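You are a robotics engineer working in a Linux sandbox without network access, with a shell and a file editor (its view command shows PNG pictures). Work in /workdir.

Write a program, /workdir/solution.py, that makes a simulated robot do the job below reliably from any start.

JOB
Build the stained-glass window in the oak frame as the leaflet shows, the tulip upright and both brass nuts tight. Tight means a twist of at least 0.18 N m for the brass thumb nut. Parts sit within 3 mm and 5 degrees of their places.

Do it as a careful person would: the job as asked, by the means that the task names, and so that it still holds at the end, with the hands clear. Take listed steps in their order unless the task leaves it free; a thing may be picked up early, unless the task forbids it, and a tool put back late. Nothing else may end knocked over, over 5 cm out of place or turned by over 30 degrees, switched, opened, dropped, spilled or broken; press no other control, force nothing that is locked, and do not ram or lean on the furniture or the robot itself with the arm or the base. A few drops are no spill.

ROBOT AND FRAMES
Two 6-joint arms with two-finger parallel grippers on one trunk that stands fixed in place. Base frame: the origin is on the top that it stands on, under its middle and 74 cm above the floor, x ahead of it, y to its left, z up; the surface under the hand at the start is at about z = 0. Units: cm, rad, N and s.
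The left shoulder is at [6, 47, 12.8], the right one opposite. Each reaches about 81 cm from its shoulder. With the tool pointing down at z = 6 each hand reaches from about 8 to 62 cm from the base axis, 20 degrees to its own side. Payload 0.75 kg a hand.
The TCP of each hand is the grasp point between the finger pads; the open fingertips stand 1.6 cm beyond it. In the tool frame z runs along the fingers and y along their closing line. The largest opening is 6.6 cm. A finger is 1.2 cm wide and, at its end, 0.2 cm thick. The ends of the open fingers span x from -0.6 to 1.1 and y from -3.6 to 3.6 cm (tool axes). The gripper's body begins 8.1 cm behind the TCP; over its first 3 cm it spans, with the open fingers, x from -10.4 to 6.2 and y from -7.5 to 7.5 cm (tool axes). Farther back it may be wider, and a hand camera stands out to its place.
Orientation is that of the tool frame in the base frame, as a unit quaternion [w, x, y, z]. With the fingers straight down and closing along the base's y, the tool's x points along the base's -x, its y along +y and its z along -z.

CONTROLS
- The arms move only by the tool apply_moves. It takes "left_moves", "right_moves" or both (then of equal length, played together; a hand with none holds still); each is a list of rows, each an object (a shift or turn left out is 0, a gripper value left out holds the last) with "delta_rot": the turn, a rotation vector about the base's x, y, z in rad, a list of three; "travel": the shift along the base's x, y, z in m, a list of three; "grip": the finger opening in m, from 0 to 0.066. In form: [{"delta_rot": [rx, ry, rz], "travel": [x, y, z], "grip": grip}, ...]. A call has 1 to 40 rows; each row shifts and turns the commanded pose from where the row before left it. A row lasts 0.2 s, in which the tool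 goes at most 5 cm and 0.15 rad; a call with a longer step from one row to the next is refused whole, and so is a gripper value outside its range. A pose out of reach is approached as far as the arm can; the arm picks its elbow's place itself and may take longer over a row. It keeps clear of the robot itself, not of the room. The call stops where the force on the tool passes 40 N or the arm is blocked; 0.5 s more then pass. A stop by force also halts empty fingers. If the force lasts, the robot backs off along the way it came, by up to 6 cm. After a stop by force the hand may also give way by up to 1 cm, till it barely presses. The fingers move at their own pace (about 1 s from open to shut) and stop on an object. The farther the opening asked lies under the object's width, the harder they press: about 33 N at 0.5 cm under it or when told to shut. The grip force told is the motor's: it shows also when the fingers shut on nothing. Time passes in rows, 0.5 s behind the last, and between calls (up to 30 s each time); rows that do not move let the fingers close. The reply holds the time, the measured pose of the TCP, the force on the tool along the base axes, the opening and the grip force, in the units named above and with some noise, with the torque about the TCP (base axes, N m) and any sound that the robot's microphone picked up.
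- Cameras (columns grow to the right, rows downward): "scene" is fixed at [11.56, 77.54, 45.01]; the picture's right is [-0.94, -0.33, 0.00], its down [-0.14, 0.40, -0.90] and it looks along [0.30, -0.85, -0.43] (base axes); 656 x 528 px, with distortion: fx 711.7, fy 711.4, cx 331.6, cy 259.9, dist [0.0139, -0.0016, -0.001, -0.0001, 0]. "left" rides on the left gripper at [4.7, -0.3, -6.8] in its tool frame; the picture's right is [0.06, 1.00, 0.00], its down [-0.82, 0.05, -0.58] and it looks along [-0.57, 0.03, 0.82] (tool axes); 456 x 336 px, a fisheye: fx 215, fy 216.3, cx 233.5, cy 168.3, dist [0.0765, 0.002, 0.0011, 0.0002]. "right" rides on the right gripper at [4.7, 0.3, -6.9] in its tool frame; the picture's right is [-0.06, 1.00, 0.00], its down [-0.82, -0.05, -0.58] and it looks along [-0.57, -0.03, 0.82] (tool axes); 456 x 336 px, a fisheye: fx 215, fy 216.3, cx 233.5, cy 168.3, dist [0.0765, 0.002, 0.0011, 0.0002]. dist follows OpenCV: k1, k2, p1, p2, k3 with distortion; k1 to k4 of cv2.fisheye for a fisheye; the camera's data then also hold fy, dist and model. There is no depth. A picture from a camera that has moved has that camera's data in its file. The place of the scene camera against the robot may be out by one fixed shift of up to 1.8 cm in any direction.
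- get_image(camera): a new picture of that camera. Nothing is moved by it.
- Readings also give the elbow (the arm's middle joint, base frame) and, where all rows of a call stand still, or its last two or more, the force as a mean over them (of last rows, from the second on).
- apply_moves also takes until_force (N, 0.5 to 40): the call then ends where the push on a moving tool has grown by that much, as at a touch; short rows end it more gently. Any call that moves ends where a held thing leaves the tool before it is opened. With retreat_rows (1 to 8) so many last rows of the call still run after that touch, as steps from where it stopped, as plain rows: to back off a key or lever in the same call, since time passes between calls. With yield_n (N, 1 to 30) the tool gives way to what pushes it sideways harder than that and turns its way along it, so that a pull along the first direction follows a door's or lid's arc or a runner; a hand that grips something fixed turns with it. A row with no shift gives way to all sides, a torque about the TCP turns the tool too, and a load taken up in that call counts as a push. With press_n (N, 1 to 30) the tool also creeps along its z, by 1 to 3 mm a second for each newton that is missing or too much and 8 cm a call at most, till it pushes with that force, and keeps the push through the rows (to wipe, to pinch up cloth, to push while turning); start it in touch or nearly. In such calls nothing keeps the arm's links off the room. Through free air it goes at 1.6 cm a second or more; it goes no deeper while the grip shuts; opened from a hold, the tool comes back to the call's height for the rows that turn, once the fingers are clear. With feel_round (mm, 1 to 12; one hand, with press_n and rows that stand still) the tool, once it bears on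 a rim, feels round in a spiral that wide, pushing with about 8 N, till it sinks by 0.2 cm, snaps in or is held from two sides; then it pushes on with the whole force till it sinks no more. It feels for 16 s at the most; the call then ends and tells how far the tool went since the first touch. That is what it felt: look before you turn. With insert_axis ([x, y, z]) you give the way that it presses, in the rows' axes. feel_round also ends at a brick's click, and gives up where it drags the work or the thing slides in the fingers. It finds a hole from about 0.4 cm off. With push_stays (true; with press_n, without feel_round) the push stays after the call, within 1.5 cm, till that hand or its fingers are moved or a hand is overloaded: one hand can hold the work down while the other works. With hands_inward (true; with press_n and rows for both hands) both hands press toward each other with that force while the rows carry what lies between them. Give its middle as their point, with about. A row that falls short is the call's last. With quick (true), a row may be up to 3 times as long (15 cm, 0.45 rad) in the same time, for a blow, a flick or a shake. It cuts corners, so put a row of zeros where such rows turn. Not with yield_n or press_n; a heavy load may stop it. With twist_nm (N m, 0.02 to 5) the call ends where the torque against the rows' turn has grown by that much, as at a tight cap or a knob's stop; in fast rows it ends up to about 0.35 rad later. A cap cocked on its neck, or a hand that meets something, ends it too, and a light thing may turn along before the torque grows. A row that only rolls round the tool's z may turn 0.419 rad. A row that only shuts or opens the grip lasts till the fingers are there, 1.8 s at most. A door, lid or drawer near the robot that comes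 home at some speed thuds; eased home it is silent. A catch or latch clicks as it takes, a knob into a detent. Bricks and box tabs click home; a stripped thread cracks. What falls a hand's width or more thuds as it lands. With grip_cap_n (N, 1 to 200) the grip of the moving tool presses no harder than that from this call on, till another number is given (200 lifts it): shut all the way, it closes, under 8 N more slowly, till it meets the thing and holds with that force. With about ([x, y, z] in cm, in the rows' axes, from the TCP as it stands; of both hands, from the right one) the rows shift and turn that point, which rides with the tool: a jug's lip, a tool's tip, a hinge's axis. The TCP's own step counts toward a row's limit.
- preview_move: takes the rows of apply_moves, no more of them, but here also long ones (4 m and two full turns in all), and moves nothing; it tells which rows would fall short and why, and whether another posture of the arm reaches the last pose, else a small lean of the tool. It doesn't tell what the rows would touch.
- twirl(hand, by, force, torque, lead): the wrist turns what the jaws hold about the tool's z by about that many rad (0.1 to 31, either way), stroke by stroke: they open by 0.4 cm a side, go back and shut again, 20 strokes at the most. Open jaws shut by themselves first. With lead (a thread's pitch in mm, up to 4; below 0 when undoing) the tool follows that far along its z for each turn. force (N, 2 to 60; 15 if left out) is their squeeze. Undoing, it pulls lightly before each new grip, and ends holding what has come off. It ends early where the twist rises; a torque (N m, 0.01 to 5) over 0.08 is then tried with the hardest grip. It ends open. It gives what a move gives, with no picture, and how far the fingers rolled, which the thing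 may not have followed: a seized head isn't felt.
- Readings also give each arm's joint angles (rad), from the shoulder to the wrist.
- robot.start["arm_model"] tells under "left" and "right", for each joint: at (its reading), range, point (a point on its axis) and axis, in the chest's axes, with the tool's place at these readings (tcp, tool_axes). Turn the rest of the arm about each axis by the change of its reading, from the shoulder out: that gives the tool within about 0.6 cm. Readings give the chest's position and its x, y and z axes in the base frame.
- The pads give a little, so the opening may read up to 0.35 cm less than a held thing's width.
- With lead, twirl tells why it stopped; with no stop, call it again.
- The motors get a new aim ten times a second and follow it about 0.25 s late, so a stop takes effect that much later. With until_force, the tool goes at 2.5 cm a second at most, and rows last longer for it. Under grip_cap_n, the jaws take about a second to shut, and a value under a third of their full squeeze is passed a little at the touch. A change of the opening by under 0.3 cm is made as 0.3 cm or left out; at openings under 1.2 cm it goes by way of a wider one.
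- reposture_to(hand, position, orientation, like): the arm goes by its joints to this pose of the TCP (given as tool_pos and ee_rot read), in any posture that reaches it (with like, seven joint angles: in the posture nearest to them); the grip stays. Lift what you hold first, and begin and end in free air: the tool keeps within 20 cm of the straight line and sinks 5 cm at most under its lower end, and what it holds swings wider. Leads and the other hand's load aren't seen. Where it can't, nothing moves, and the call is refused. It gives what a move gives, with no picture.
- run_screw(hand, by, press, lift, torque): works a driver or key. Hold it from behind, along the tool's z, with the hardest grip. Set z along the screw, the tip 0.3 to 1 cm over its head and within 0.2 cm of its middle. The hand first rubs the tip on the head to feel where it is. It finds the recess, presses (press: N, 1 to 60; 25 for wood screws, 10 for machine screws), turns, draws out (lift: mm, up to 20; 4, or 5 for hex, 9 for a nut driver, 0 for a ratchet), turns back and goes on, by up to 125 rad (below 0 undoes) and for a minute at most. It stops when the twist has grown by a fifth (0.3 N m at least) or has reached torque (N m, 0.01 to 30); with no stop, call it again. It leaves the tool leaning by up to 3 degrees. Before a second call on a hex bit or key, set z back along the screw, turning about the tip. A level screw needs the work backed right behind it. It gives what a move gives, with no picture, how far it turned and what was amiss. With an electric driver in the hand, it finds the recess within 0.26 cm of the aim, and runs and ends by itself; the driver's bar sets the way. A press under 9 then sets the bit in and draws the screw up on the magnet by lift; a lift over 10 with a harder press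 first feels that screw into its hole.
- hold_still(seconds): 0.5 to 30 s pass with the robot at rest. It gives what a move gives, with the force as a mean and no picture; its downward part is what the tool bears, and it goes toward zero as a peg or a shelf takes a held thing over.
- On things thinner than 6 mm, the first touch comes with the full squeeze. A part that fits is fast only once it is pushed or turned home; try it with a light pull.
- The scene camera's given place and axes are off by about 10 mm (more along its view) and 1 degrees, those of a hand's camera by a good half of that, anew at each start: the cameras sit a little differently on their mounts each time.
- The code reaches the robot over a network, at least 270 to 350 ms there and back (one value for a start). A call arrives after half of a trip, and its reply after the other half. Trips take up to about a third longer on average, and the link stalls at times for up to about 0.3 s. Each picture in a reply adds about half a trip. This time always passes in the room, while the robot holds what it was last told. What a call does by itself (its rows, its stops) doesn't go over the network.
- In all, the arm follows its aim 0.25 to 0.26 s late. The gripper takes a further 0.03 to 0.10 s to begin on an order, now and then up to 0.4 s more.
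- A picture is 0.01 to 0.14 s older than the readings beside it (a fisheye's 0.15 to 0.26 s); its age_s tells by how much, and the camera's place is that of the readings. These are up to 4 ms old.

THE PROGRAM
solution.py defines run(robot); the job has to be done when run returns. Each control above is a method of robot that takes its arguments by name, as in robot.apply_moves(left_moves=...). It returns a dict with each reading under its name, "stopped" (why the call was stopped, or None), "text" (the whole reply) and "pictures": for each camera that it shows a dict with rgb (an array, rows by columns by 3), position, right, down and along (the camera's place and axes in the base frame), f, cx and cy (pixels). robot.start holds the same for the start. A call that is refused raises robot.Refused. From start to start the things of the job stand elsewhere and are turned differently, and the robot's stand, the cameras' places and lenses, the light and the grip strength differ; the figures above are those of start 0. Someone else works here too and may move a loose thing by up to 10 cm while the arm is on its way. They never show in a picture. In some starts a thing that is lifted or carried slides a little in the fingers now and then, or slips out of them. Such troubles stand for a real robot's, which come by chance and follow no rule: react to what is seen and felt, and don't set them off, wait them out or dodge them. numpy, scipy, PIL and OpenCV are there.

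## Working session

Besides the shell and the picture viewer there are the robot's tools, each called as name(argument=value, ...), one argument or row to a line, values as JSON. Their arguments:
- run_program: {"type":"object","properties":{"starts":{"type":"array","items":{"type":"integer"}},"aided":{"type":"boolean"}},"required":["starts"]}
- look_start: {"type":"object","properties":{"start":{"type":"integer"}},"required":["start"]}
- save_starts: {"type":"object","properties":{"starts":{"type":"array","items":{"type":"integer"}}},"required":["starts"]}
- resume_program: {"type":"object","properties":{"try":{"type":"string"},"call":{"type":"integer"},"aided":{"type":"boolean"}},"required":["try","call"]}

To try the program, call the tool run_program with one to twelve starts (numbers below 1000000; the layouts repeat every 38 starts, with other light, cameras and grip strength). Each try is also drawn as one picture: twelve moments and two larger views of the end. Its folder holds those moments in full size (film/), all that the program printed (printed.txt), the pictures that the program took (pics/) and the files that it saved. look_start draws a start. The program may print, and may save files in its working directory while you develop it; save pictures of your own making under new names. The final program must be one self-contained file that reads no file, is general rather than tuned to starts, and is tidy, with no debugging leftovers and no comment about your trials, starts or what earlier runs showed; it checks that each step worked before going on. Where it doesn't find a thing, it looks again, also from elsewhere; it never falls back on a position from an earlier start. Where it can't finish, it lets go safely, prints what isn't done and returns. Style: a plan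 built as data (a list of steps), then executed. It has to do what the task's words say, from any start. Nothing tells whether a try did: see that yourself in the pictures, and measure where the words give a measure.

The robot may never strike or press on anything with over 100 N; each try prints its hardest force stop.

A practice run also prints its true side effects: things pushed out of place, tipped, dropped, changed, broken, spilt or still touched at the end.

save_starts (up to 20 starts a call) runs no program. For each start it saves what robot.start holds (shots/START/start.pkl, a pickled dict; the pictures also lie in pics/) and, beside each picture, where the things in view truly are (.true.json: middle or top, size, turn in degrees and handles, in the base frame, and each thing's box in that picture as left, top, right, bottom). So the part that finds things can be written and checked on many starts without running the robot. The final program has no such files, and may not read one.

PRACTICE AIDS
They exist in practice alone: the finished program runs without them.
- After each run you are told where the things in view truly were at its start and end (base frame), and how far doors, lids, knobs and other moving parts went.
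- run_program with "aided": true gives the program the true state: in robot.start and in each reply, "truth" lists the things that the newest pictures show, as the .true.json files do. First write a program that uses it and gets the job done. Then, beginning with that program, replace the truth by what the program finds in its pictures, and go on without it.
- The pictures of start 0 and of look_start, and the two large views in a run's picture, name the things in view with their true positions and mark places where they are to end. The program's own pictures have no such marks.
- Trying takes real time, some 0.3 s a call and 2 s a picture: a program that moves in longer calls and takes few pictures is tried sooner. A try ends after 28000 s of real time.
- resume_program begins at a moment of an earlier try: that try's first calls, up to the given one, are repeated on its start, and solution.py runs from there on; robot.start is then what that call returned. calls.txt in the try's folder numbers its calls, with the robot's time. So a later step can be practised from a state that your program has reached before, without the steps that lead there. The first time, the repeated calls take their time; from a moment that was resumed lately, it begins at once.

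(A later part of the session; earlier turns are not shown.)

```bash
cd /workdir; cat src/57_survey.py src/80_shift.py src/90_run.py
```

```text
# ---------------------------------------------------------------- finding everything

SURVEY_SPOTS = {'left': ((30, 22), (45, 12), (32, -3), (18, 5), (30, 32)),
                'right': ((30, -8), (48, -15), (45, -42), (25, -45), (12, -22), (28, -25))}
PANE_COLOURS = {'blue pane': (0.07, 0.05), 'amber pane': (0.36, -0.46),
                'leaf pane': (0.13, -0.22), 'tulip pane': (0.41, -0.11)}


class Survey:
    """Looks over the whole table and enters the things in the world."""

    def __init__(self, world, driver, eyes):
        self.world, self.driver, self.eyes = world, driver, eyes
        self.frame, self.rack, self.board, self.leaflet = (world.add(kind) for kind in (FRAME, RACK, BOARD, LEAFLET))
        self.stands = [self.frame, self.board, self.rack]
        self.panes = [world.add(PANE, self.rack, shift(x, y, BOARD_TOP), spread(0.08, 0.03, 0.01, 0.4, 0.05, 0.3))
                      for x, y in RACK_PLACES]
        for x, y in HOLDER_PLACES:
            world.add(LONG, self.board, shift(x, y, BOARD_TOP), spread(0.04, 0.04, 0.01, 0.5, 0.5, 1.5))
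        self.loose = [[world.add(kind) for _ in range(count)] for kind, count in ((RAIL, 1), (NUT, 2), (SHORT, 3))]

    def sweep(self, scatter):
        """Views from above of the whole table."""
        views = []
        for arm in self.world.arms:
            self.driver.park(arm.other)
            self.driver.grip(arm, WIDEST)
            for number, spot in enumerate(SURVEY_SPOTS[arm.side]):
                point = np.r_[spot + RANDOM.normal(0, scatter, 2), 0.0]
                if self.eyes.go_to_see(arm, [point], (32, 44), (62, 89), lambda backs: 25 * norm(backs[:, :2]), []):
                    views.append(self.eyes.snap(arm))
                    if number < 3:
                        self.eyes.measure_fingers(views[-1])
        return views

    def run(self, start):
        views = [self.eyes.snap(arm, start['pictures'][arm.side]) for arm in self.world.arms]
        for attempt in range(3):
            views = views[-6:] + self.sweep(4.0 * attempt)
            if self.enter(views):
                return
        raise Trouble('the frame, the rack or the strip board was not found')

    def enter(self, views):
        for stand in self.stands:
            if not stand.found and self.eyes.find([stand], views):
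                for view in self.eyes.best_views(views, stand, 9)[3:]:
                    self.eyes.measure(view, stand)
        if not (all(stand.found for stand in self.stands) and self.name_panes(views)):
            return False
        clear = [view for view in views if view.table is not GLARING]
        self.find_walls(clear)
        self.find_leaflet(clear)
        for things in self.loose:
            self.eyes.find(things, views)
        return True

    def search(self, thing):
        """Looks for a thing that is not where it was thought to be: about there, and then all over the table."""
        last, views = thing.middle() * (1, 1, 0), []
        facing = thing.world()[:3, 1] * (thing.kind is PANE and thing.parent is not None)
        for radius, count in ((13, 2), (20, 2)) if thing.found or thing.missing else ():
            for _ in range(count):
                point = last + RANDOM.normal(0, radius / 3 * (radius > 13), 3) * (1, 1, 0) + Z
                view = self.eyes.view_of([point], (26, 38), (50, 89),
                                         lambda backs: 10 * norm(backs[:, :2]) - 25 * np.abs(backs @ facing),
                                         self.world.shapes([thing] + self.stands[1:]), views)
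                views += [view] if view else []
            if views and self.recognise(thing, views, last, radius):
                return
        for scatter in (0.0, 5.0):
            if self.recognise(thing, self.sweep(scatter), last, np.inf):
                return
        raise Trouble(f'the {thing.name} is nowhere to be seen')

    def find_again(self, thing, views, centre, radius):
        """Finds a thing within a circle, with the heading nearest to its last; else leaves it as it was."""
        if thing.kind is PANE:
            return self.eyes.find_pane(thing, views, *((centre, radius) if radius < 30 else (np.array([30, -8]), 48)))
        before, last = self.world.save(), thing.world()
        if not self.eyes.find([thing], views, lambda spots: norm(spots[..., :2] - centre[:2]) < radius, True):
            self.world.restore(before)
            return False
        if thing.kind in (FRAME, RACK) and thing.place[:3, 0] @ last[:3, 0] < 0:
            self.world.relabel(thing, BOTH_WAYS[1])
        return True

    def recognise(self, thing, views, centre, radius):
        """Checks the stands in these views, and then looks for the thing: where it was, and then about."""
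        for stand in self.stands:
            if max(self.eyes.shown(view, stand) for view in views) > 40:
                quality, state = self.eyes.try_out(stand, None, stand.place, spread(0.5, 0.5, 0.01, 0.03, 0.03, 2), views)
                if quality > 0.5 or not self.find_again(stand, views, stand.middle(), 16) and quality > 0.35:
                    self.world.restore(state)
        if thing in self.stands:
            return not thing.missing
        if thing.parent and not thing.parent.missing:
            place = thing.place
            if thing.kind is PANE:
                likeness, seen = self.eyes.face(views, thing, thing.world(), 3.0).find(thing.name, np.arange(-180, 180, 5) * DEG)
                place = invert(thing.parent.world()) @ seen if likeness > LIKE else place
            quality, state = self.eyes.try_out(thing, thing.parent, place, spread(0.2, 0.1, 0.1, 1.5, 2.5, 1.5), views)
            if quality > 0.35:
                self.world.restore(state)
                return True
        elif thing.found and thing.kind is not PANE:
            quality, state = self.eyes.suppose_there(thing, views)
            if quality > 0.55:
                self.world.restore(state)
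                return True
        return self.find_again(thing, views, centre, radius)

    def name_panes(self, views):
        names = [step.part for step in PLAN if step.part in PANE_COLOURS]
        faces = [self.eyes.face_colours(pane, views) for pane in self.panes]
        if min(len(colours) for colours, _ in faces) < 60:
            return False
        misses = [[norm(colours.mean(0) - PANE_COLOURS[name]) ** 2 for name in names] for colours, _ in faces]
        for pane, index, face in zip(self.panes, linear_sum_assignment(misses)[1], faces):
            pane.name = names[index]
            set_upright(self.world, pane, *face)
        return True

    def find_leaflet(self, views):
        """The leaflet stands on the side of the paper's patch that faces the robot."""
        ground = Ground(list(map(self.eyes.aim, views)), self.world.shapes(), 0.0, PAPER, 0.5)
        _, labels, sizes, _ = cv2.connectedComponentsWithStats(np.uint8(ground.suits > 0.6))
        if len(sizes) < 2 or sizes[1:, -1].max() < 300 or not any(view.arm.side == 'left' for view in views):
            self.world.room += UNSEEN_LEAFLET
            return
        paper = ground.points[labels == 1 + sizes[1:, -1].argmax()]
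        feet = []
        for heading in np.arange(-135, -45, 1.0) * DEG:
            local = carry(turn(Z, -heading), paper)
            feet.append((local[local[:, 1] < local[:, 1].min() + 1.5], heading))
        foot, heading = max(feet, key=lambda entry: len(entry[0]))
        place = turn(Z, heading) @ shift((foot[:, 0].min() + foot[:, 0].max()) / 2, foot[:, 1].min() + 9.6)
        self.world.reset(self.leaflet, None, place, spread(0.5, 0.5, 0.01, 0.03, 0.03, 1.0))

    def find_walls(self, views):
        """The walls stand just beyond where the table is seen to end."""
        ground = Ground(list(map(self.eyes.aim, views)), self.world.shapes(), 0.0, TABLE, 0.5)
        table, (x, y, _) = ground.suits > 0.6, ground.points.transpose(2, 0, 1)
        rows, columns = table.sum(1) > 30, (table & (y < 0)).sum(0) > 30
        seen = rows.any() and columns.any() and any(view.arm.side == 'right' for view in views)
        walls = (y[rows].min() - 3.5, x[:, columns].max() - 0.5) if seen else ()
        self.world.room = room_shapes(*walls, neighbour=self.rack.middle()[1] + 20)


def set_upright(world, pane, colours, heights):
    """Turns a pane's own axes over if its tulip or its leaves show that it stands on its head."""
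    marks = {'tulip pane': colours[:, 0], 'leaf pane': colours[:, 1]}.get(pane.name)
    if marks is not None and len(marks) > 20 and np.corrcoef(marks, heights)[0, 1] < -0.1:
        world.relabel(pane, half_turns(PANE_HEIGHT / 2)[1])


# ---------------------------------------------------------------- bringing the frame within reach

SLIDE = 4.1


class Shifter:
    """Slides the frame a little, if the hands cannot get at all its places where it stands."""

    def __init__(self, world, driver, planner, hands, survey, fitting):
        self.world, self.driver, self.planner, self.hands = world, driver, planner, hands
        self.survey, self.fitting, self.frame = survey, fitting, survey.frame
        self.checked, self.goal = np.zeros(2), None

    def hardships(self, steps, place):
        """What each of the steps costs at the least, with the frame at that place."""
        before, costs = self.world.save(), []
        self.frame.place = place
        for step in steps:
            part = next(thing for thing in self.world.things if thing.name == step.part and not thing.built)
            costs.append(min(cost for arm in self.world.arms
                             for cost, _, _ in self.planner.placings(part, self.fitting.seat(step), arm, part.kind.grips)))
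            if step.action == 'stand':
                part.parent, part.place, part.built = self.frame, step.place, True
        self.world.restore(before)
        return np.array(costs)

    def best_drag(self, goal):
        """The pick of a post that is still off its goal, and the frame's pose once it is drawn there; or None."""
        place, obstacles, best = self.frame.world(), self.planner.surroundings(self.frame), (np.inf, None)
        for pick in (pick for arm in self.world.arms for pick in self.planner.picks(self.frame, place, arm)):
            post = np.sign(pick.tool[0, 3]) * POST_U * X
            way, along = carry(goal, post) - carry(place, post), post[0] * (carry(goal, post) - carry(place, -post))
            end = shift(*carry(goal, post)) @ turn(Z, np.arctan2(along[1], along[0])) @ shift(*-post)
            if norm(way) > 0.7 and pick.cost < best[0]:
                cost = pick.cost + path_costs(pick.arm, (end @ pick.tool)[None, None], obstacles, pick.opening, 0.03).max()
                best = min(best, (cost, (pick, end)), key=lambda entry: entry[0])
        return best[1]

    def drag(self, pick, end):
        """Takes a post low down and draws it over the table; the frame's other end trails."""
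        arm = pick.arm
        self.driver.park(arm.other)
        try:
            self.hands.reach(self.frame, pick)
            self.driver.grip(arm, 0.0)
            target, lead = end @ invert(self.frame.world()) @ arm.world(), np.zeros(2)
            for _ in range(5):
                self.driver.glide(arm, shift(*lead) @ target, 0.4, touching=True)
                lag = (target - arm.world())[:2, 3]
                lead += lag * min(1, 1.5 / norm(lag))
                if norm(lag) < 0.4:
                    break
            self.world.reset(self.frame, None, shift(*-lag) @ end, FLAT)
            self.driver.relax(arm)
        finally:
            self.frame.missing = True
            self.frame.failed_picks += (arm.world(),)
            self.driver.grip(arm, pick.opening)
            self.hands.back_off(arm)
        self.survey.search(self.frame)

    def better_place(self, steps):
        """The free place nearby at which the steps cost least."""
        others = self.world.room[1:] + self.world.shapes([self.frame] + self.fitting.built())
        places = np.array([shift(*carry(turn(Z, angle * DEG), SLIDE * X)) @ self.frame.world() for angle in range(0, 360, 30)])
        costs = [np.minimum(self.hardships(steps, place), 60).sum() for place in places]
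        return places[np.argmin(costs - 5 * shape_clearance(FRAME.shape, places, others, 3.0))]

    def ensure_reach(self, steps):
        place = self.frame.world()
        if any(arm.load for arm in self.world.arms) or norm(place[:2, 3] - self.checked) < 1:
            return
        if self.goal is None and np.isinf(self.hardships(steps, place)).any():
            self.goal = self.better_place(steps)
        for _ in range(0 if self.goal is None else 4):
            drag = self.best_drag(self.goal)
            if drag is None:
                break
            self.drag(*drag)
        self.checked, self.goal = self.frame.world()[:2, 3].copy(), None


# ---------------------------------------------------------------- the plan

# A step names what is done with which part, and the part's place in the frame.
Step = namedtuple('Step', 'action part place')
COLUMN, STRIP_LEVEL = 2 * SOCKET_U, BASE_TOP + PANE_HEIGHT + HEART / 2
PLAN = [
    Step('stand', 'long strip', shift(-SOCKET_U, 0, SOCKET_FLOOR)),
    Step('stand', 'long strip', shift(SOCKET_U, 0, SOCKET_FLOOR)),
    Step('slide', 'blue pane', shift(-COLUMN, 0, BASE_TOP)),
    Step('slide', 'leaf pane', shift(0, 0, BASE_TOP)),
    Step('slide', 'blue pane', shift(COLUMN, 0, BASE_TOP)),
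    Step('slide', 'short strip', shift(-COLUMN, 0, STRIP_LEVEL)),
    Step('slide', 'short strip', shift(0, 0, STRIP_LEVEL)),
    Step('slide', 'short strip', shift(COLUMN, 0, STRIP_LEVEL)),
    Step('slide', 'amber pane', shift(-COLUMN, 0, STRIP_LEVEL + HEART / 2)),
    Step('slide', 'tulip pane', shift(0, 0, STRIP_LEVEL + HEART / 2)),
    Step('slide', 'amber pane', shift(COLUMN, 0, STRIP_LEVEL + HEART / 2)),
    Step('cap', 'top rail', shift(0, 0, POST_TOP)),
    Step('screw', 'brass nut', shift(-STUD_U, 0, POST_TOP + RAIL_HEIGHT)),
    Step('screw', 'brass nut', shift(STUD_U, 0, POST_TOP + RAIL_HEIGHT)),
]
ATTEMPTS = 14


class Builder:
    """Carries out the steps of the plan."""

    def __init__(self, robot):
        self.robot, self.world = robot, World(robot.start)
        self.driver = Driver(robot, self.world)
        self.eyes = Eyes(robot, self.world, self.driver)
        self.planner = Planner(self.world)
        self.hands = Hands(self.world, self.driver, self.eyes)
        self.survey = Survey(self.world, self.driver, self.eyes)
        self.frame = self.survey.frame
        self.fitting = Fitting(self.world, self.driver, self.eyes, self.planner, self.hands, self.frame)
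        self.shifter = Shifter(self.world, self.driver, self.planner, self.hands, self.survey, self.fitting)

    def parts_for(self, step):
        """The parts that can serve for a step; the one in a hand or in the frame, if there is one, comes alone."""
        parts = [thing for thing in self.world.things if thing.name == step.part and not thing.built]
        for thing in [self.frame] + parts:
            if thing.missing:
                self.survey.search(thing)
        if not any(part.known() for part in parts):
            self.survey.search(parts[0])
        begun = [part for part in parts if part.parent is self.frame or isinstance(part.parent, Arm)]
        return begun or [part for part in parts if part.known()]

    def fetch(self, step, parts):
        """Brings one of the parts into a hand that can seat it, by way of the other hand or the table if need be."""
        seat, part = self.fitting.seat(step), parts[0]
        outlook = self.planner.outlook(part, seat)
        for _ in range(8):
            if not isinstance(part.parent, Arm):
                part, pick = self.planner.choose(parts, outlook)
                if pick is None:
                    for thing in parts:
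                        thing.missing = True
                    raise Trouble(f'no hand can bring the {step.part} to its place')
                self.hands.take(part, pick)
            arm, held, parts = part.parent, self.hands.held_grip(part.parent), [part]
            own = self.planner.placings(part, seat, arm, [held])[0][0]
            pick, meeting = self.planner.takeover(part, arm, held, outlook, own)
            place = self.planner.stopover(part, arm, held, outlook, pick.cost if pick else own)
            if place is not None:
                self.hands.put_down(arm, place)
            elif pick:
                self.hands.hand_over(part, pick, meeting)
            else:
                return part
        raise Trouble(f'the {step.part} does not come into a hand that can seat it')

    def attempt(self, step):
        parts = self.parts_for(step)
        part = parts[0]
        self.shifter.ensure_reach(PLAN[len(self.fitting.built()):])
        on_stud = step.action == 'screw' and part.parent is self.frame
        if not on_stud:
            part = self.fetch(step, parts)
            self.fitting.insert(step, part)
        if step.action == 'screw':
            self.fitting.screw(step, part)
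        part.built = True

    def carry_out(self, step):
        """Tries a step until it works. A small part that makes trouble again and again in a hand is taken anew."""
        in_hand = 0
        for remaining in reversed(range(ATTEMPTS)):
            try:
                return self.attempt(step)
            except Trouble as trouble:
                if not remaining:
                    raise
                print(f'Trying again, as {trouble}.')
            in_hand = (in_hand + 1) * any(arm.load for arm in self.world.arms)
            for arm in self.world.arms:
                if in_hand >= 3 and arm.load and arm.load.kind in (SHORT, NUT, RAIL):
                    part, in_hand = arm.load, 0
                    self.lay_down(arm, False)
                    part.missing = part is not arm.load

    def lay_down(self, arm, anyhow):
        for place in self.planner.resting_places(arm.load, arm, self.hands.held_grip(arm), anyhow)[:3]:
            with contextlib.suppress(Trouble):
                if arm.load:
                    self.hands.put_down(arm, place)

    def clear_hands(self):
        """Lays down whatever is still held, and takes the arms out of the way."""
        for arm in self.world.arms:
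            if arm.load:
                self.lay_down(arm, True)
        for arm in self.world.arms:
            with contextlib.suppress(Trouble):
                self.driver.park(arm)


def run(robot):
    builder, done = Builder(robot), 0
    try:
        builder.survey.run(robot.start)
        for step in PLAN:
            builder.carry_out(step)
            done += 1
        print('The window is built and both nuts are tight.')
    except Trouble as trouble:
        print(f'Stopped, as {trouble}. Not done: ' + ', '.join(f'{step.action} the {step.part}' for step in PLAN[done:]))
    finally:
        builder.clear_hands()
```

```bash
cd /workdir; cat src/40_world.py src/35_kinds.py src/60_plan.py
```

```text
# ---------------------------------------------------------------- what is known

class Body:
    """Something with a pose against its parent, or against the base, and six places in the filter."""

    def __init__(self, slot, kind=None):
        self.slot, self.kind, self.parent, self.place = slot, kind, None, np.eye(4)
        self.name, self.found, self.built = kind and kind.name, False, False
        self.missing, self.failed_picks, self.home = False, (), None

    def world(self):
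        return self.parent.world() @ self.place if self.parent else self.place

    def known(self):
        return self.parent.known() if self.parent else self.found

    def middle(self):
        return carry(self.world(), self.kind.shape.middle)

    def slope(self, size):
        """The twist, in the base frame, that each entry of the filter gives it."""
        result = self.parent.slope(size) if self.parent else np.zeros((6, size))
        result[:, self.slot] += adjoint(self.world())
        return result

    def correct(self, step):
        self.place = self.place @ twisted(step[self.slot])


class Arm(Body):
    """An arm. Its joints are off their readings by fixed amounts; `place` is the rest of the tool's error."""

    OFFSET_DOUBT = np.diag((np.array([0.6, 0.4, 0.4, 2.3, 2.0, 2.3]) * DEG) ** 2)
    REST_DOUBT = spread(0.13, 0.13, 0.13, 0.2, 0.2, 0.2)

    def __init__(self, world, side, start):
        super().__init__(world.allot(self.REST_DOUBT))
        self.side, self.offset_slot, self.offsets = side, world.allot(self.OFFSET_DOUBT), np.zeros(6)
        self.joints = read_joints(side, tool_reading(side, start))
        self.command, self.opening = self.joints + slackness(side, self.joints)[0][0], start[side + '_grip_width']
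        self.mount = invert(tool_reading(side, start)) @ camera_pose(start['pictures'][side])
        self.camera = Body(world.allot(spread(0.55, 0.55, 0.55, 0.5, 0.5, 0.5)))
        self.camera.parent, self.camera.place = self, self.mount
        self.load = self.grip = self.table = self.other = None
        self.found, self.push = True, 0.0

    def tool_at(self, joints):
        return tool_pose(self.side, joints + self.offsets) @ self.place

    def joints_for(self, tools):
        """The readings at which the tool truly has these poses."""
        return solve_joints(self.side, tools @ invert(self.place)) - self.offsets

    def world(self):
        return self.tool_at(self.joints)

    def slope(self, size):
        result = super().slope(size)
        result[:, self.offset_slot] = joint_twists(link_poses(self.side, self.joints + self.offsets)[0])
        return result

    def correct(self, step):
        super().correct(step)
        self.offsets = self.offsets + step[self.offset_slot]

    def shapes(self, joints=None):
        """Its links and its hand, for the other arm to see and to keep clear of."""
        links = link_poses(self.side, (self.joints if joints is None else joints) + self.offsets)[0]
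        return [(UPPER_SHAPE, links[UPPER]), (FORE_SHAPE, links[FORE]),
                (hand_shape(round(self.opening, 1)), links[TOOL] @ self.place)]


class World:
    """The arms and the things, with one covariance over the errors of them all."""

    def __init__(self, start):
        self.covariance, self.things, self.blanks = np.zeros((0, 0)), [], []
        self.arms = left, right = [Arm(self, side, start) for side in SHOULDERS]
        left.other, right.other = right, left
        self.room = room_shapes() + UNSEEN_THINGS + UNSEEN_LEAFLET

    def parts(self):
        return self.things + self.arms + [arm.camera for arm in self.arms]

    def allot(self, covariance):
        self.covariance = block_diag(self.covariance, covariance)
        return slice(len(self.covariance) - 6, len(self.covariance))

    def add(self, kind, parent=None, place=np.eye(4), covariance=np.zeros((6, 6))):
        thing = Body(self.allot(covariance), kind)
        thing.parent, thing.place = parent, place
        self.things.append(thing)
        return thing

    def reset(self, thing, parent, place, covariance):
        """Sets a pose anew, forgetting what was known of it."""
        thing.parent, thing.place, thing.found, thing.missing = parent, place, True, False
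        self.covariance[thing.slot], self.covariance[:, thing.slot] = 0, 0
        self.loosen(thing, covariance)

    def loosen(self, body, covariance):
        self.covariance[body.slot, body.slot] += covariance

    def slope(self, body, against=None):
        """How the filter's entries move a body against another, as a twist in its own frame."""
        size = len(self.covariance)
        return adjoint(invert(body.world())) @ (body.slope(size) - (against.slope(size) if against else 0))

    def doubt(self, body, against=None):
        slope = self.slope(body, against)
        return slope @ self.covariance @ slope.T

    def attach(self, thing, parent):
        """Gives a thing another parent where it is."""
        change = np.eye(len(self.covariance))
        change[thing.slot] = self.slope(thing, parent)
        self.covariance = change @ self.covariance @ change.T
        thing.place, thing.parent = (invert(parent.world()) if parent else np.eye(4)) @ thing.world(), parent

    def lose(self, thing):
        """Notes that a thing may lie anywhere below where it was; right over its stand, it may be back in that."""
        self.attach(thing, None)
        if thing.home and norm((thing.home[0].world() @ thing.home[1] - thing.place)[:2] @ np.r_[thing.kind.shape.middle, 1]) < 4:
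            self.reset(thing, *thing.home, NUDGED)
        thing.found, thing.missing = False, True

    def relabel(self, thing, twin):
        """Gives a thing other axes, which leave its shape where it is."""
        change = np.eye(len(self.covariance))
        change[thing.slot, thing.slot] = adjoint(invert(twin))
        thing.place, self.covariance = thing.place @ twin, change @ self.covariance @ change.T

    def arm_moved(self, arm, joints):
        """Takes a new reading; the farther the arm went, the less its last error tells."""
        way = norm(joints - arm.joints)
        kept = np.exp(-way / 6 - (way / 0.8) ** 2)
        arm.joints, arm.place = joints, twisted(kept * twist_of(arm.place))
        self.covariance[arm.slot] *= kept
        self.covariance[:, arm.slot] *= kept
        self.loosen(arm, (1 - kept ** 2) * arm.REST_DOUBT)

    def learn(self, body, camera, seen):
        """Takes in a fit of a body that a camera has seen."""
        relative, total = invert(camera.world()) @ seen.place, np.zeros(len(self.covariance))
        for _ in range(3):
            slope = self.slope(body, camera)
            link = self.covariance @ slope.T
            gain = link @ np.linalg.inv(np.eye(6) + seen.information @ (slope @ link + MODEL_DOUBT))
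            miss = twist_of(invert(body.world()) @ camera.world() @ relative) + slope @ total
            step = gain @ (seen.information @ miss + seen.pull) - total
            total += step
            for part in self.parts():
                part.correct(step)
            if np.abs(step).max() < 0.005:
                break
        self.covariance -= gain @ seen.information @ link.T
        self.covariance = (self.covariance + self.covariance.T) / 2

    def save(self):
        return self.covariance.copy(), [(part, dict(vars(part))) for part in self.parts()]

    def restore(self, state):
        self.covariance = state[0].copy()
        for part, values in state[1]:
            vars(part).update(values)

    def shapes(self, without=()):
        return [(thing.kind.shape, thing.world()) for thing in self.things if thing.known() and thing not in without]

    def obstacles(self, arm):
        return self.room + self.shapes([arm.load]) + arm.other.shapes()


# ---------------------------------------------------------------- the things of the job

# A thing rests in one of a few ways. Each gives its pose against the middle of its footprint, the
# footprint's length, width and height, how far the pose may be off that, and how rare it is.
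Rest = namedtuple('Rest', 'place footprint doubt rarity', defaults=(0.0,))
# A grip is the tool's pose against the thing, the width between the fingers, how poor the hold is,
# and how hard it is to seat the thing with it.
Grip = namedtuple('Grip', 'tool width cost seating')
# The twins of a kind are the turns that leave its shape as it is.
Kind = namedtuple('Kind', 'name shape material rests twins grips', defaults=((), ()))
TIPPED, FALLEN, NEVER = 0.02, 0.06, np.inf
PAD = np.array([0.35, 0.0, 0.9])
FLAT, LOOSE = spread(0.9, 0.9, 0.01, 0.03, 0.03, 3.5), spread(0.6, 0.4, 0.4, 4, 2.5, 2.5)
PROPPED = spread(0.6, 0.6, 0.6, 6, 6, 4)
STAYED, NUDGED = spread(0.01, 0.01, 0, 0, 0, 0.03), spread(0.8, 0.8, 0, 0, 0, 3)
BOTH_WAYS = np.eye(4), turn(Z, np.pi)
LYING = turn(Y, np.pi / 2) @ turn(Z, np.pi / 2)


def grips(closing, along, width, spots, leans, depth=np.inf, seating=0.0):
    """Grips on spots of (x, y, z, cost) that close along one axis and come along another, leaned about the first.

    The fingertips go no farther along the second axis than `depth`.
    """
    result = []
    for (*spot, cost), lean, y in itertools.product(spots, leans, (closing, -closing)):
        z = carry(turn(closing, lean * DEG), along)
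        axes = np.stack([np.cross(y, z), y, z], 1)
        tool = pose(axes, spot - axes @ PAD)
        too_deep = (carry(tool, fingertips(0.0)) @ along).max() - depth
        result.append(Grip(shift(*-along * max(too_deep, 0)) @ tool, width, cost, seating))
    return result


def fingertips(*openings):
    """The corners of the fingertips, first those of one finger and then the other's."""
    return np.array([(x, side * opening / 2, FINGERTIP) for side in (-1, 1) for opening in openings for x in (-0.3, 0.97)])


def half_turns(middle):
    return [shift(z=middle) @ turn(axis, np.pi) @ shift(z=-middle) for axis in (0 * X, X, Y, Z)]


FRAME = Kind(
    'oak frame', Shape(frame_solids()), OAK, [Rest(np.eye(4), (26.0, 8.6, BASE_TOP), FLAT)], [np.eye(4)],
    [grip for closing in (X, Y) for x in (-POST_U, POST_U)
     for grip in grips(closing, -Z, 2.3, [(x, 0, 5.2, 0)], (-75, -60, -45, 45, 60, 75), seating=NEVER)])
RACK = Kind('pane rack', Shape(rack_solids()), PLY, [Rest(np.eye(4), (16.0, 22.0, BOARD_TOP), FLAT)])
BOARD = Kind('strip board', Shape(board_solids()), PLY, [Rest(way, (16.0, 25.0, BOARD_TOP), FLAT) for way in BOTH_WAYS])
STANDS = FRAME, RACK, BOARD
LEAFLET = Kind('leaflet', Shape(leaflet_solids(), 0.4), PAPER, [])
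RAIL = Kind(
    'top rail', Shape(rail_solids()), OAK,
    [Rest(place, (23.6, 2.4, 1.6), LOOSE, rarity) for place, rarity in [
        (shift(z=RAIL_LIP + 0.1), 0.0), *[(way @ shift(y=0.2, z=0.9) @ turn(X, 22 * DEG), TIPPED) for way in BOTH_WAYS],
        (shift(z=RAIL_HEIGHT) @ turn(X, np.pi), FALLEN),
        *[(way @ shift(y=0.45, z=1.2) @ turn(X, np.pi / 2), FALLEN) for way in BOTH_WAYS]]],
    BOTH_WAYS,
    grips(Y, -Z, 2.4, [(0, 0, 0.8, 0)], range(-40, 41, 10))
    + grips(Y, -Z, 2.4, [(3, 0, 0.8, 1)], range(-30, 41, 10))
    + grips(Y, -Z, 2.4, [(6, 0, 0.8, 3)], range(-30, 61, 10))
    + grips(Y, Z, 2.4, [(0, 0, 0.3, 1), (4, 0, 0.3, 2)], range(-30, 31, 15), seating=NEVER)
    + grips(Z, -Y, 1.9, [(0, 0.6, 0.45, 1), (4, 0.6, 0.45, 2)], range(-30, 31, 15), seating=NEVER))
NUT = Kind(
    'brass nut', Shape(nut_solids()), BRASS,
    [Rest(np.eye(4), (2.3, 2.3, 1.2), spread(0.4, 0.4, 0.2, 3, 3, 0.1))]
    + [Rest(turn(Z, angle * DEG) @ shift(-0.8, 0, height) @ turn(Y, tilt * DEG), (2.3, 2.3, 1.2),
            spread(0.5, 0.5, 0.2, 0.1, 5, 20), FALLEN) for tilt, height in ((119, 1.68), (90, 1.2)) for angle in range(0, 360, 45)],
    [turn(Z, angle * DEG) for angle in range(0, 360, 15)],
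    [grip for lean in range(0, 91, 10) for grip in grips(Y, -Z, 2.56, [(-0.3 * np.sin(lean * DEG), 0, 0.85, 0)], [lean], -0.25)])
SHORT = Kind(
    'short strip', Shape(short_solids()), LEAD,
    [Rest(place, (5.6, 1.1, 0.8), spread(0.4, 0.3, 0.2, 3, 7, 5), rarity)
     for place, rarity in ((shift(z=0.6), 0.0), (shift(z=0.45) @ turn(X, np.pi / 2), 0.115))],
    half_turns(0.0),
    grips(Y, -Z, 0.9, [(0, 0, 0.4, 0), (1.2, 0, 0.4, 1)], range(-50, 51, 10), 0.38)
    + grips(Z, -Y, 1.2, [(0, 0.2, 0, 1), (1.6, 0.2, 0, 0)], range(-45, 46, 15), 0.25, seating=NEVER)
    + grips(X, -Z, 6.0, [(0, 0, 0.1, 3)], range(0, 46, 15), 0.38, seating=NEVER)
    + grips(X, -Y, 6.0, [(0, 0.1, 0, 3)], range(0, 31, 15), 0.25, seating=NEVER))
LONG = Kind(
    'long strip', Shape(long_solids()), LEAD,
    [Rest(shift(z=0.45) @ LYING @ shift(z=-LONG_LENGTH / 2), (LONG_LENGTH, 1.2, 0.8), LOOSE, FALLEN)],
    half_turns(LONG_LENGTH / 2),
    [grip for height, seating in ((9.2, 0), (12, 2), (15, 16))
     for grip in grips(X, -Z, 1.2, [(0, 0, height, (height - 9.2) / 3)], range(50, 91, 10), seating=seating)]
    + grips(X, -Z, 1.2, [(0, 0, 17.3, 3)], range(0, 91, 15), seating=26)
    + grips(Y, -Z, 0.9, [(0, 0, 17.3, 3)], range(0, 91, 15), seating=26))
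ENDLESS = Shape([solid._replace(corners=solid.corners * (1, 1, 1.6) - 0.3 * LONG_LENGTH * Z) for solid in long_solids()])
PANE = Kind(
    'pane', Shape(pane_solids()), STAINED,
    [Rest(shift(z=0.2) @ LYING @ shift(z=-PANE_HEIGHT / 2), (PANE_HEIGHT, PANE_WIDTH, 0.4), LOOSE, FALLEN)],
    BOTH_WAYS,
    grips(Y, -Z, 0.4, [(0, 0, 6.8, 0), (1.3, 0, 6.8, 0.5)], range(-50, 51, 10))
    + grips(Y, -Z, 0.4, [(2.0, 0, 3.8, 0), (2.0, 0, 2.2, 0.5), (2.0, 0, 5.5, 0.5)], range(45, 106, 15), seating=NEVER)
    + grips(X, -Z, 6.0, [(0, 0, 6.2, 2), (0, 0, 4.5, 2)], range(30, 91, 15), seating=NEVER)
    + grips(X, -Z, 6.0, [(0, 0, 3.0, 2)], range(90, 136, 15), seating=NEVER))
# For each pane: the colours of its ground and of its motif, and the motif's right half as sheared
# blobs of (x, z, half width, half height, bluntness, shear).
MOTIFS = {
    'blue pane': ((-0.23, 0.35), (0.11, -0.11), [(0, 3.8, 1.95, 2.2, 1, 0)]),
    'amber pane': ((0.39, -0.73), (0.19, 0.04), [(0, 3.8, 2.1, 2.5, 0.65, 0)]),
    'leaf pane': ((0.13, -0.01), (-0.27, -0.44), [(1.12, 3.4, 0.75, 2.6, 2, 0.36), (0, 3.8, 0.3, 9, 2, 0)]),
    'tulip pane': ((0.14, -0.01), (0.89, 0.22), [(0, 4.3, 1.0, 2.1, 2, 0), (1.1, 4.3, 0.85, 1.9, 2, 0.3)])}


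# ---------------------------------------------------------------- choosing grips

# A part comes straight down to its seat. `entry` is how high above it the part first meets its
# guides, and `drop` from how high it may slide home where the hand cannot follow it.
Seat = namedtuple('Seat', 'place entry drop')
# A pick tells the tool's pose against the thing and its opening; the grip is the hold after it has shut.
Pick = namedtuple('Pick', 'cost arm grip tool opening')
# A loose thing may be taken askew, for the closing fingers turn it into line.
Style = namedtuple('Style', 'cost room yaw tilt')
STYLES = sorted(Style(narrow + 0.12 * abs(yaw) + 0.16 * abs(tilt), room, yaw * DEG, tilt * DEG)
                for narrow, room in ((0, 2.0), (0.5, 1.3)) for yaw in (0, -18, 18, -32, 32) for tilt in (0, -12, 12, -24, 24))
HOVER, STAND_OFF, SOFT_DROP = 2.0, 5.0, 7.5
HAND_OVER_COST, PUT_DOWN_COST = 6.0, 9.0
NUT_OPENING, STROKE_STEP = 4.2, 10 * DEG


def opening_for(grip, room=2.0):
    return round(min(grip.width + room, WIDEST), 1)


def lift_for(thing):
    """How far a thing has to rise to be free of what it rests in."""
    if thing.parent and thing.parent.kind is FRAME:
        return STUD_TOP + 0.5 - carry(thing.place, thing.kind.shape.corners)[:, 2].min()
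    return 4.5 if thing.kind is LONG else 3.8 if thing.kind is PANE else 3.0


def raised(places, heights):
    """Each of the poses at each of the heights above it."""
    return np.array([shift(z=height) for height in heights]) @ places[:, None]


def tip_lift(tools):
    """How far to raise poses of the tool for a held thing and the fingertips to clear the table."""
    return 0.2 + np.maximum(-carry(tools, fingertips(3.0))[..., 2].min(-1), 0)


def by_width(grips):
    """The numbers of the grips, in groups of one width."""
    return {width: [number for number, grip in enumerate(grips) if grip.width == width]
            for width in {grip.width for grip in grips}}


def nearness(gaps, margin):
    """What it costs to come so near to an obstacle."""
    return np.where(gaps > margin, 1.2 * np.maximum(1.5 - gaps, 0) ** 2 + 30 * np.maximum(0.35 - gaps, 0) ** 2, np.inf)


def strain(room):
    """What it costs to come so near to a joint's limit."""
    return np.where(room > 0.01, 75 * np.maximum(0.2 - room, 0) ** 2 + 2500 * np.maximum(0.07 - room, 0) ** 2, np.inf)


def path_costs(arm, tools, obstacles, opening, margin):
    """For rows of poses: what each pose costs for being near an obstacle or a joint's limit."""
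    joints = arm.joints_for(tools)
    room = joint_room(arm.side, joints)
    gaps, usable = np.full(room.shape, -1.0), (room > 0.01).all(1) & (np.ptp(joints, axis=1) < 1.5).all(1)
    if usable.any():
        gaps[usable] = clearance(arm, joints[usable].reshape(-1, 6), obstacles, opening, cap=1.5).reshape(-1, tools.shape[1])
    return nearness(gaps, margin) + strain(room)


def table_costs(tools, opening):
    """What poses cost for bringing the hand's body or the wrist near the table."""
    corners = hand_shape(opening).corners
    body = np.r_[corners[corners[:, 2] < -2], box(4.5, 4.5, (-HAND - 4, -HAND), BLACK).corners]
    return nearness(carry(tools, body)[..., 2].min(1), 0.2)


def second_holds(kind, held, grips):
    """For each of the grips the tool poses with which another hand can take it beside the one that holds."""
    tools = np.array([twin @ grip.tool for grip in grips for twin in kind.twins])
    free = norm(carry(tools, -12 * Z[None])[:, 0] - carry(held.tool, -12 * Z)) > 15
    giver = [(hand_shape(opening_for(held, 1.0)), held.tool)]
    for (width, group), back in itertools.product(by_width(grips).items(), (0, 2, 4)):
        rows = free & np.isin(np.arange(len(tools)) // len(kind.twins), group)
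        if rows.any():
            free[rows] = shape_clearance(hand_shape(opening_for(grips[group[0]])), tools[rows] @ shift(z=-back), giver, 1.0) > 0.5
    return [own[usable] for own, usable in zip(tools.reshape(len(grips), -1, 4, 4), free.reshape(len(grips), -1))]


class Planner:
    """Chooses hands and grips. It leaves the idle arm out of account, as that makes room when asked."""

    def __init__(self, world):
        self.world, self.passes = world, {}

    def surroundings(self, thing):
        return self.world.room + self.world.shapes([thing])

    def picks(self, thing, place, arm, style=STYLES[0]):
        """For each of the kind's grips the best way to take the thing from that place."""
        kind, scene, result = thing.kind, self.world.shapes([thing]), {}
        obstacles = self.surroundings(thing)[1:] + [(kind.shape, place)]
        heights = carry(place, kind.shape.corners)[:, 2]
        margin = min(0.18, np.ptp(heights) / 5) + min(heights.min(), 0)
        for width, group in by_width(kind.grips).items():
            opening = opening_for(kind.grips[group[0]], style.room)
            holds = place @ np.array([twin @ kind.grips[number].tool for number in group for twin in kind.twins])
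            pads = poses(np.eye(3), carry(holds, PAD[None])[:, 0])
            tools = pads @ turn(Z, style.yaw) @ invert(pads) @ holds @ shift(*PAD) @ turn(X, style.tilt) @ shift(*-PAD)
            tips = carry(tools, fingertips(opening, opening + 1.0))
            floor = support_height(scene, tips.reshape(-1, 3)[:, :2]).reshape(len(tools), -1) + margin
            lifts = poses(np.eye(3), np.maximum(floor - tips[..., 2], 0).max(1)[:, None] * Z)
            holds, tools = lifts @ holds, lifts @ tools
            depth = heights.max() - carry(tools, fingertips(width))[..., 2].reshape(-1, 2, 2).min(2).max(1)
            way = np.stack([tools @ shift(z=-STAND_OFF), tools @ shift(z=-STAND_OFF / 2), tools], 1)
            costs = path_costs(arm, way, obstacles, opening, 0.03).max(1) + 1.5 * (1 + tools[:, 2, 2]) + style.cost
            costs += table_costs(tools, opening)
            for failed in thing.failed_picks:
                costs += 3.0 * np.maximum(np.abs(tools[:, :3, 1] @ failed[:3, 1]) * (tools[:, :3, 2] @ failed[:3, 2]), 0) ** 12
            costs += strain(joint_room(arm.side, arm.joints_for(shift(z=lift_for(thing)) @ tools))) / 2
            costs += np.where(depth > 0.25, 15 * np.maximum(0.7 - depth, 0), np.inf)
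            for number, row in zip(group, np.arange(len(costs)).reshape(len(group), -1)):
                best, grip = row[costs[row].argmin()], kind.grips[number]
                result[number] = Pick(costs[best] + grip.cost, arm, grip._replace(tool=invert(place) @ holds[best]),
                                      invert(place) @ tools[best], opening)
        return [result[number] for number in range(len(kind.grips))]

    def placings(self, thing, seat, arm, grips):
        """For each grip: the cost of seating the thing, its pose there, and how high above that it is let go."""
        kind, obstacles = thing.kind, self.surroundings(thing)
        places = seat.place @ np.array(kind.twins)
        heights = np.r_[np.arange(0, min(seat.drop, seat.entry) + 0.1, 0.5), seat.entry, seat.entry + HOVER]
        result = [(np.inf, None, None)] * len(grips)
        for width, group in by_width(grips).items():
            group = [number for number in group if grips[number].seating < NEVER]
            if not group:
                continue
            tools = np.array([place @ grips[number].tool for number in group for place in places])
            costs = path_costs(arm, raised(tools, heights), obstacles, width + 0.4, 0.15)
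            worst = np.maximum.accumulate(costs[:, ::-1], 1)[:, :1:-1] + heights[:-2] + 6.0 * (heights[:-2] > SOFT_DROP)
            total = (worst.min(1) + 2.0 * (1 + tools[:, 2, 2]) * (kind is not LONG)).reshape(len(group), -1)
            for row, number in enumerate(group):
                twin = total[row].argmin()
                release = heights[worst[row * len(places) + twin].argmin()]
                result[number] = total[row, twin] + grips[number].seating, places[twin], release
        return result

    def outlook(self, thing, seat):
        """For each arm and each of the kind's grips: what it costs to seat the thing, with up to three hand-overs."""
        kind = thing.kind
        outlook = direct = {arm: np.array([cost for cost, _, _ in self.placings(thing, seat, arm, kind.grips)])
                            for arm in self.world.arms}
        if kind is not NUT and kind.name not in self.passes:
            self.passes[kind.name] = np.array([
                [grip.cost + HAND_OVER_COST if len(holds) else np.inf
                 for grip, holds in zip(kind.grips, second_holds(kind, held, kind.grips))] for held in kind.grips])
        for _ in range(0 if kind is NUT else 3):
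            outlook = {arm: np.minimum(direct[arm], (self.passes[kind.name] + outlook[arm.other]).min(1)) for arm in direct}
        return outlook

    def best_pick(self, thing, place, outlook, styles, limit=np.inf):
        """The pick that leads to the seat at the least cost, with that cost; or None."""
        least, best = min(costs.min() for costs in outlook.values()), None
        for style, arm in itertools.product(styles, self.world.arms):
            if style.cost + least + 1.0 < limit:
                for pick, later in zip(self.picks(thing, place, arm, style), outlook[arm]):
                    if pick.cost + later < limit:
                        limit, best = pick.cost + later, pick._replace(cost=pick.cost + later)
        return best

    def choose(self, things, outlook):
        """Which of these things to take, and how. One that lies loose may be put down and taken anew."""
        least, best, limit = min(costs.min() for costs in outlook.values()), (None, None), np.inf
        for styles, thing in itertools.product((STYLES[:2], STYLES[2:]), things):
            later = outlook
            if thing.parent is None and thing.kind in (SHORT, NUT, RAIL):
                later = {arm: np.minimum(costs, least + PUT_DOWN_COST + 3.0) for arm, costs in outlook.items()}
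            elif styles[0] is not STYLES[0]:
                continue
            pick = self.best_pick(thing, thing.world(), later, styles, limit)
            if pick:
                best, limit = (thing, pick), pick.cost
        return best

    def meeting(self, thing, giver, held, hold, count=2500):
        """The giver's readings at which the other hand can take the thing in that hold; or None."""
        taker, obstacles = giver.other, self.surroundings(thing)
        spots = RANDOM.uniform((14, -22, 16), (40, 22, 42), (count, 3))
        places = poses(Rotation.random(count, RANDOM).as_matrix(), spots) @ shift(*-thing.kind.shape.middle)
        givers, takers = (arm.joints_for(np.stack([places @ tool, places @ tool @ shift(z=-STAND_OFF)], 1))
                          for arm, tool in ((giver, held.tool), (taker, hold)))
        room = np.minimum(joint_room(giver.side, givers).min(1), joint_room(taker.side, takers).min(1))
        for index in np.argsort(-np.minimum(room, 0.35) + 0.002 * way_between(givers[:, 0], giver.joints))[:40]:
            load = thing.kind.shape, invert(held.tool)
            if (room[index] > 0.08 and clearance(giver, givers[index], obstacles, load=load).min() > 2.9
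                    and clearance(taker, takers[index], obstacles + giver.shapes(givers[index, 0])[:2]).min() > 2.9):
                return givers[index, 0]
        return None

    def takeover(self, thing, giver, held, outlook, limit):
        """The best pick for the other hand, with what it costs from there on, and the giver's readings for it."""
        grips = thing.kind.grips
        if thing.kind is NUT or not outlook[giver.other].min() + HAND_OVER_COST < limit:
            return None, None
        options = [(later + grip.cost + HAND_OVER_COST, grip, hold) for grip, later, holds
                   in zip(grips, outlook[giver.other], second_holds(thing.kind, held, grips)) for hold in holds]
        for cost, grip, hold in sorted(options, key=lambda option: option[0])[:12]:
            joints = self.meeting(thing, giver, held, hold) if cost < limit else None
            if joints is not None:
                return Pick(cost, giver.other, grip._replace(tool=hold), hold, opening_for(grip)), joints
        return None, None

    def resting_places(self, thing, arm, held, anyhow=False, count=600):
        """Free places on the table where the hand can lay the thing down, the easiest first; or let it go there anyhow."""
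        kind, obstacles = thing.kind, self.surroundings(thing)
        ways = [rest.place @ twin for rest in kind.rests if rest.rarity != TIPPED for twin in kind.twins[:4]]
        hanging = turn(Y, np.pi) @ invert(held.tool)
        ways.append(shift(z=-carry(hanging, kind.shape.corners)[:, 2].min()) @ hanging)
        which = RANDOM.integers(len(ways) - 1 + anyhow, size=count)
        places = poses(Rotation.from_rotvec(RANDOM.uniform(-np.pi, np.pi, (count, 1)) * Z).as_matrix(),
                       RANDOM.uniform((14, -38, 0), (48, 32, 0), (count, 3))) @ np.array(ways)[which]
        lifts = tip_lift(places @ held.tool)
        tools = poses(np.eye(3), lifts[:, None] * Z) @ places @ held.tool
        costs = path_costs(arm, raised(tools, (0, STAND_OFF)), obstacles, opening_for(held, 1.0), 0.03).max(1) + 8.0 * lifts
        costs += 2.0 * (1 + tools[:, 2, 2]) + 20.0 * (which == len(ways) - 1) + 10.0 * (np.abs(places[:, 2, 2]) < 0.5)
        gaps = shape_clearance(kind.shape, places, obstacles[1:], 5.0)
        costs += np.where(gaps > 1.5, 5.0 - gaps, np.inf)
        return [places[index] for index in np.argsort(costs) if np.isfinite(costs[index])]

    def stopover(self, thing, arm, held, outlook, limit):
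        """The place to lay the thing down at, if taking it anew from there costs less than the limit; or None."""
        best, limit = None, limit - PUT_DOWN_COST
        if thing.kind in (SHORT, NUT, RAIL) and min(costs.min() for costs in outlook.values()) + 1.0 < limit:
            for number, place in enumerate(self.resting_places(thing, arm, held)[:60]):
                if best is not None and number >= 12:
                    break
                pick = self.best_pick(thing, place, outlook, STYLES[:1], limit)
                if pick:
                    best, limit = place, pick.cost
        return best

    def stroke(self, nut, seat):
        """The pick from which a nut on its stud is turned best, and the angle of the clockwise stroke from there."""
        obstacles, angles, best = self.surroundings(nut), -STROKE_STEP * np.arange(36), (np.inf, None, None)
        turns = np.array([turn(Z, angle) for angle in angles])
        for arm, grip in itertools.product(self.world.arms, NUT.grips):
            tools = seat.place @ turns @ grip.tool
            costs = path_costs(arm, raised(tools, (0.1, 0.7)), obstacles, NUT_OPENING, 0.03).max(1)
            first = path_costs(arm, np.stack([tools, tools @ shift(z=-STAND_OFF)], 1), obstacles, NUT_OPENING, 0.03)[:, 1]
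            jumps = np.abs(arm.joints_for(tools) - np.roll(arm.joints_for(tools), 1, 0)).max(1) > 3 * STROKE_STEP
            worst = np.maximum(costs, first) + 4.0 * (1 + grip.tool[2, 2])
            for steps in range(1, 19):
                worst = np.maximum(worst, np.roll(np.where(jumps, np.inf, costs + 4.0 * (1 + grip.tool[2, 2])), -steps))
                if steps >= 3 and worst.min() + 50 / steps < best[0]:
                    hold = turns[worst.argmin()] @ grip.tool
                    best = worst.min() + 50 / steps, Pick(0.0, arm, grip._replace(tool=hold), hold, NUT_OPENING), steps
        if best[1] is None:
            raise Trouble('no hand can turn the nut')
        return best[1], best[2] * STROKE_STEP
```

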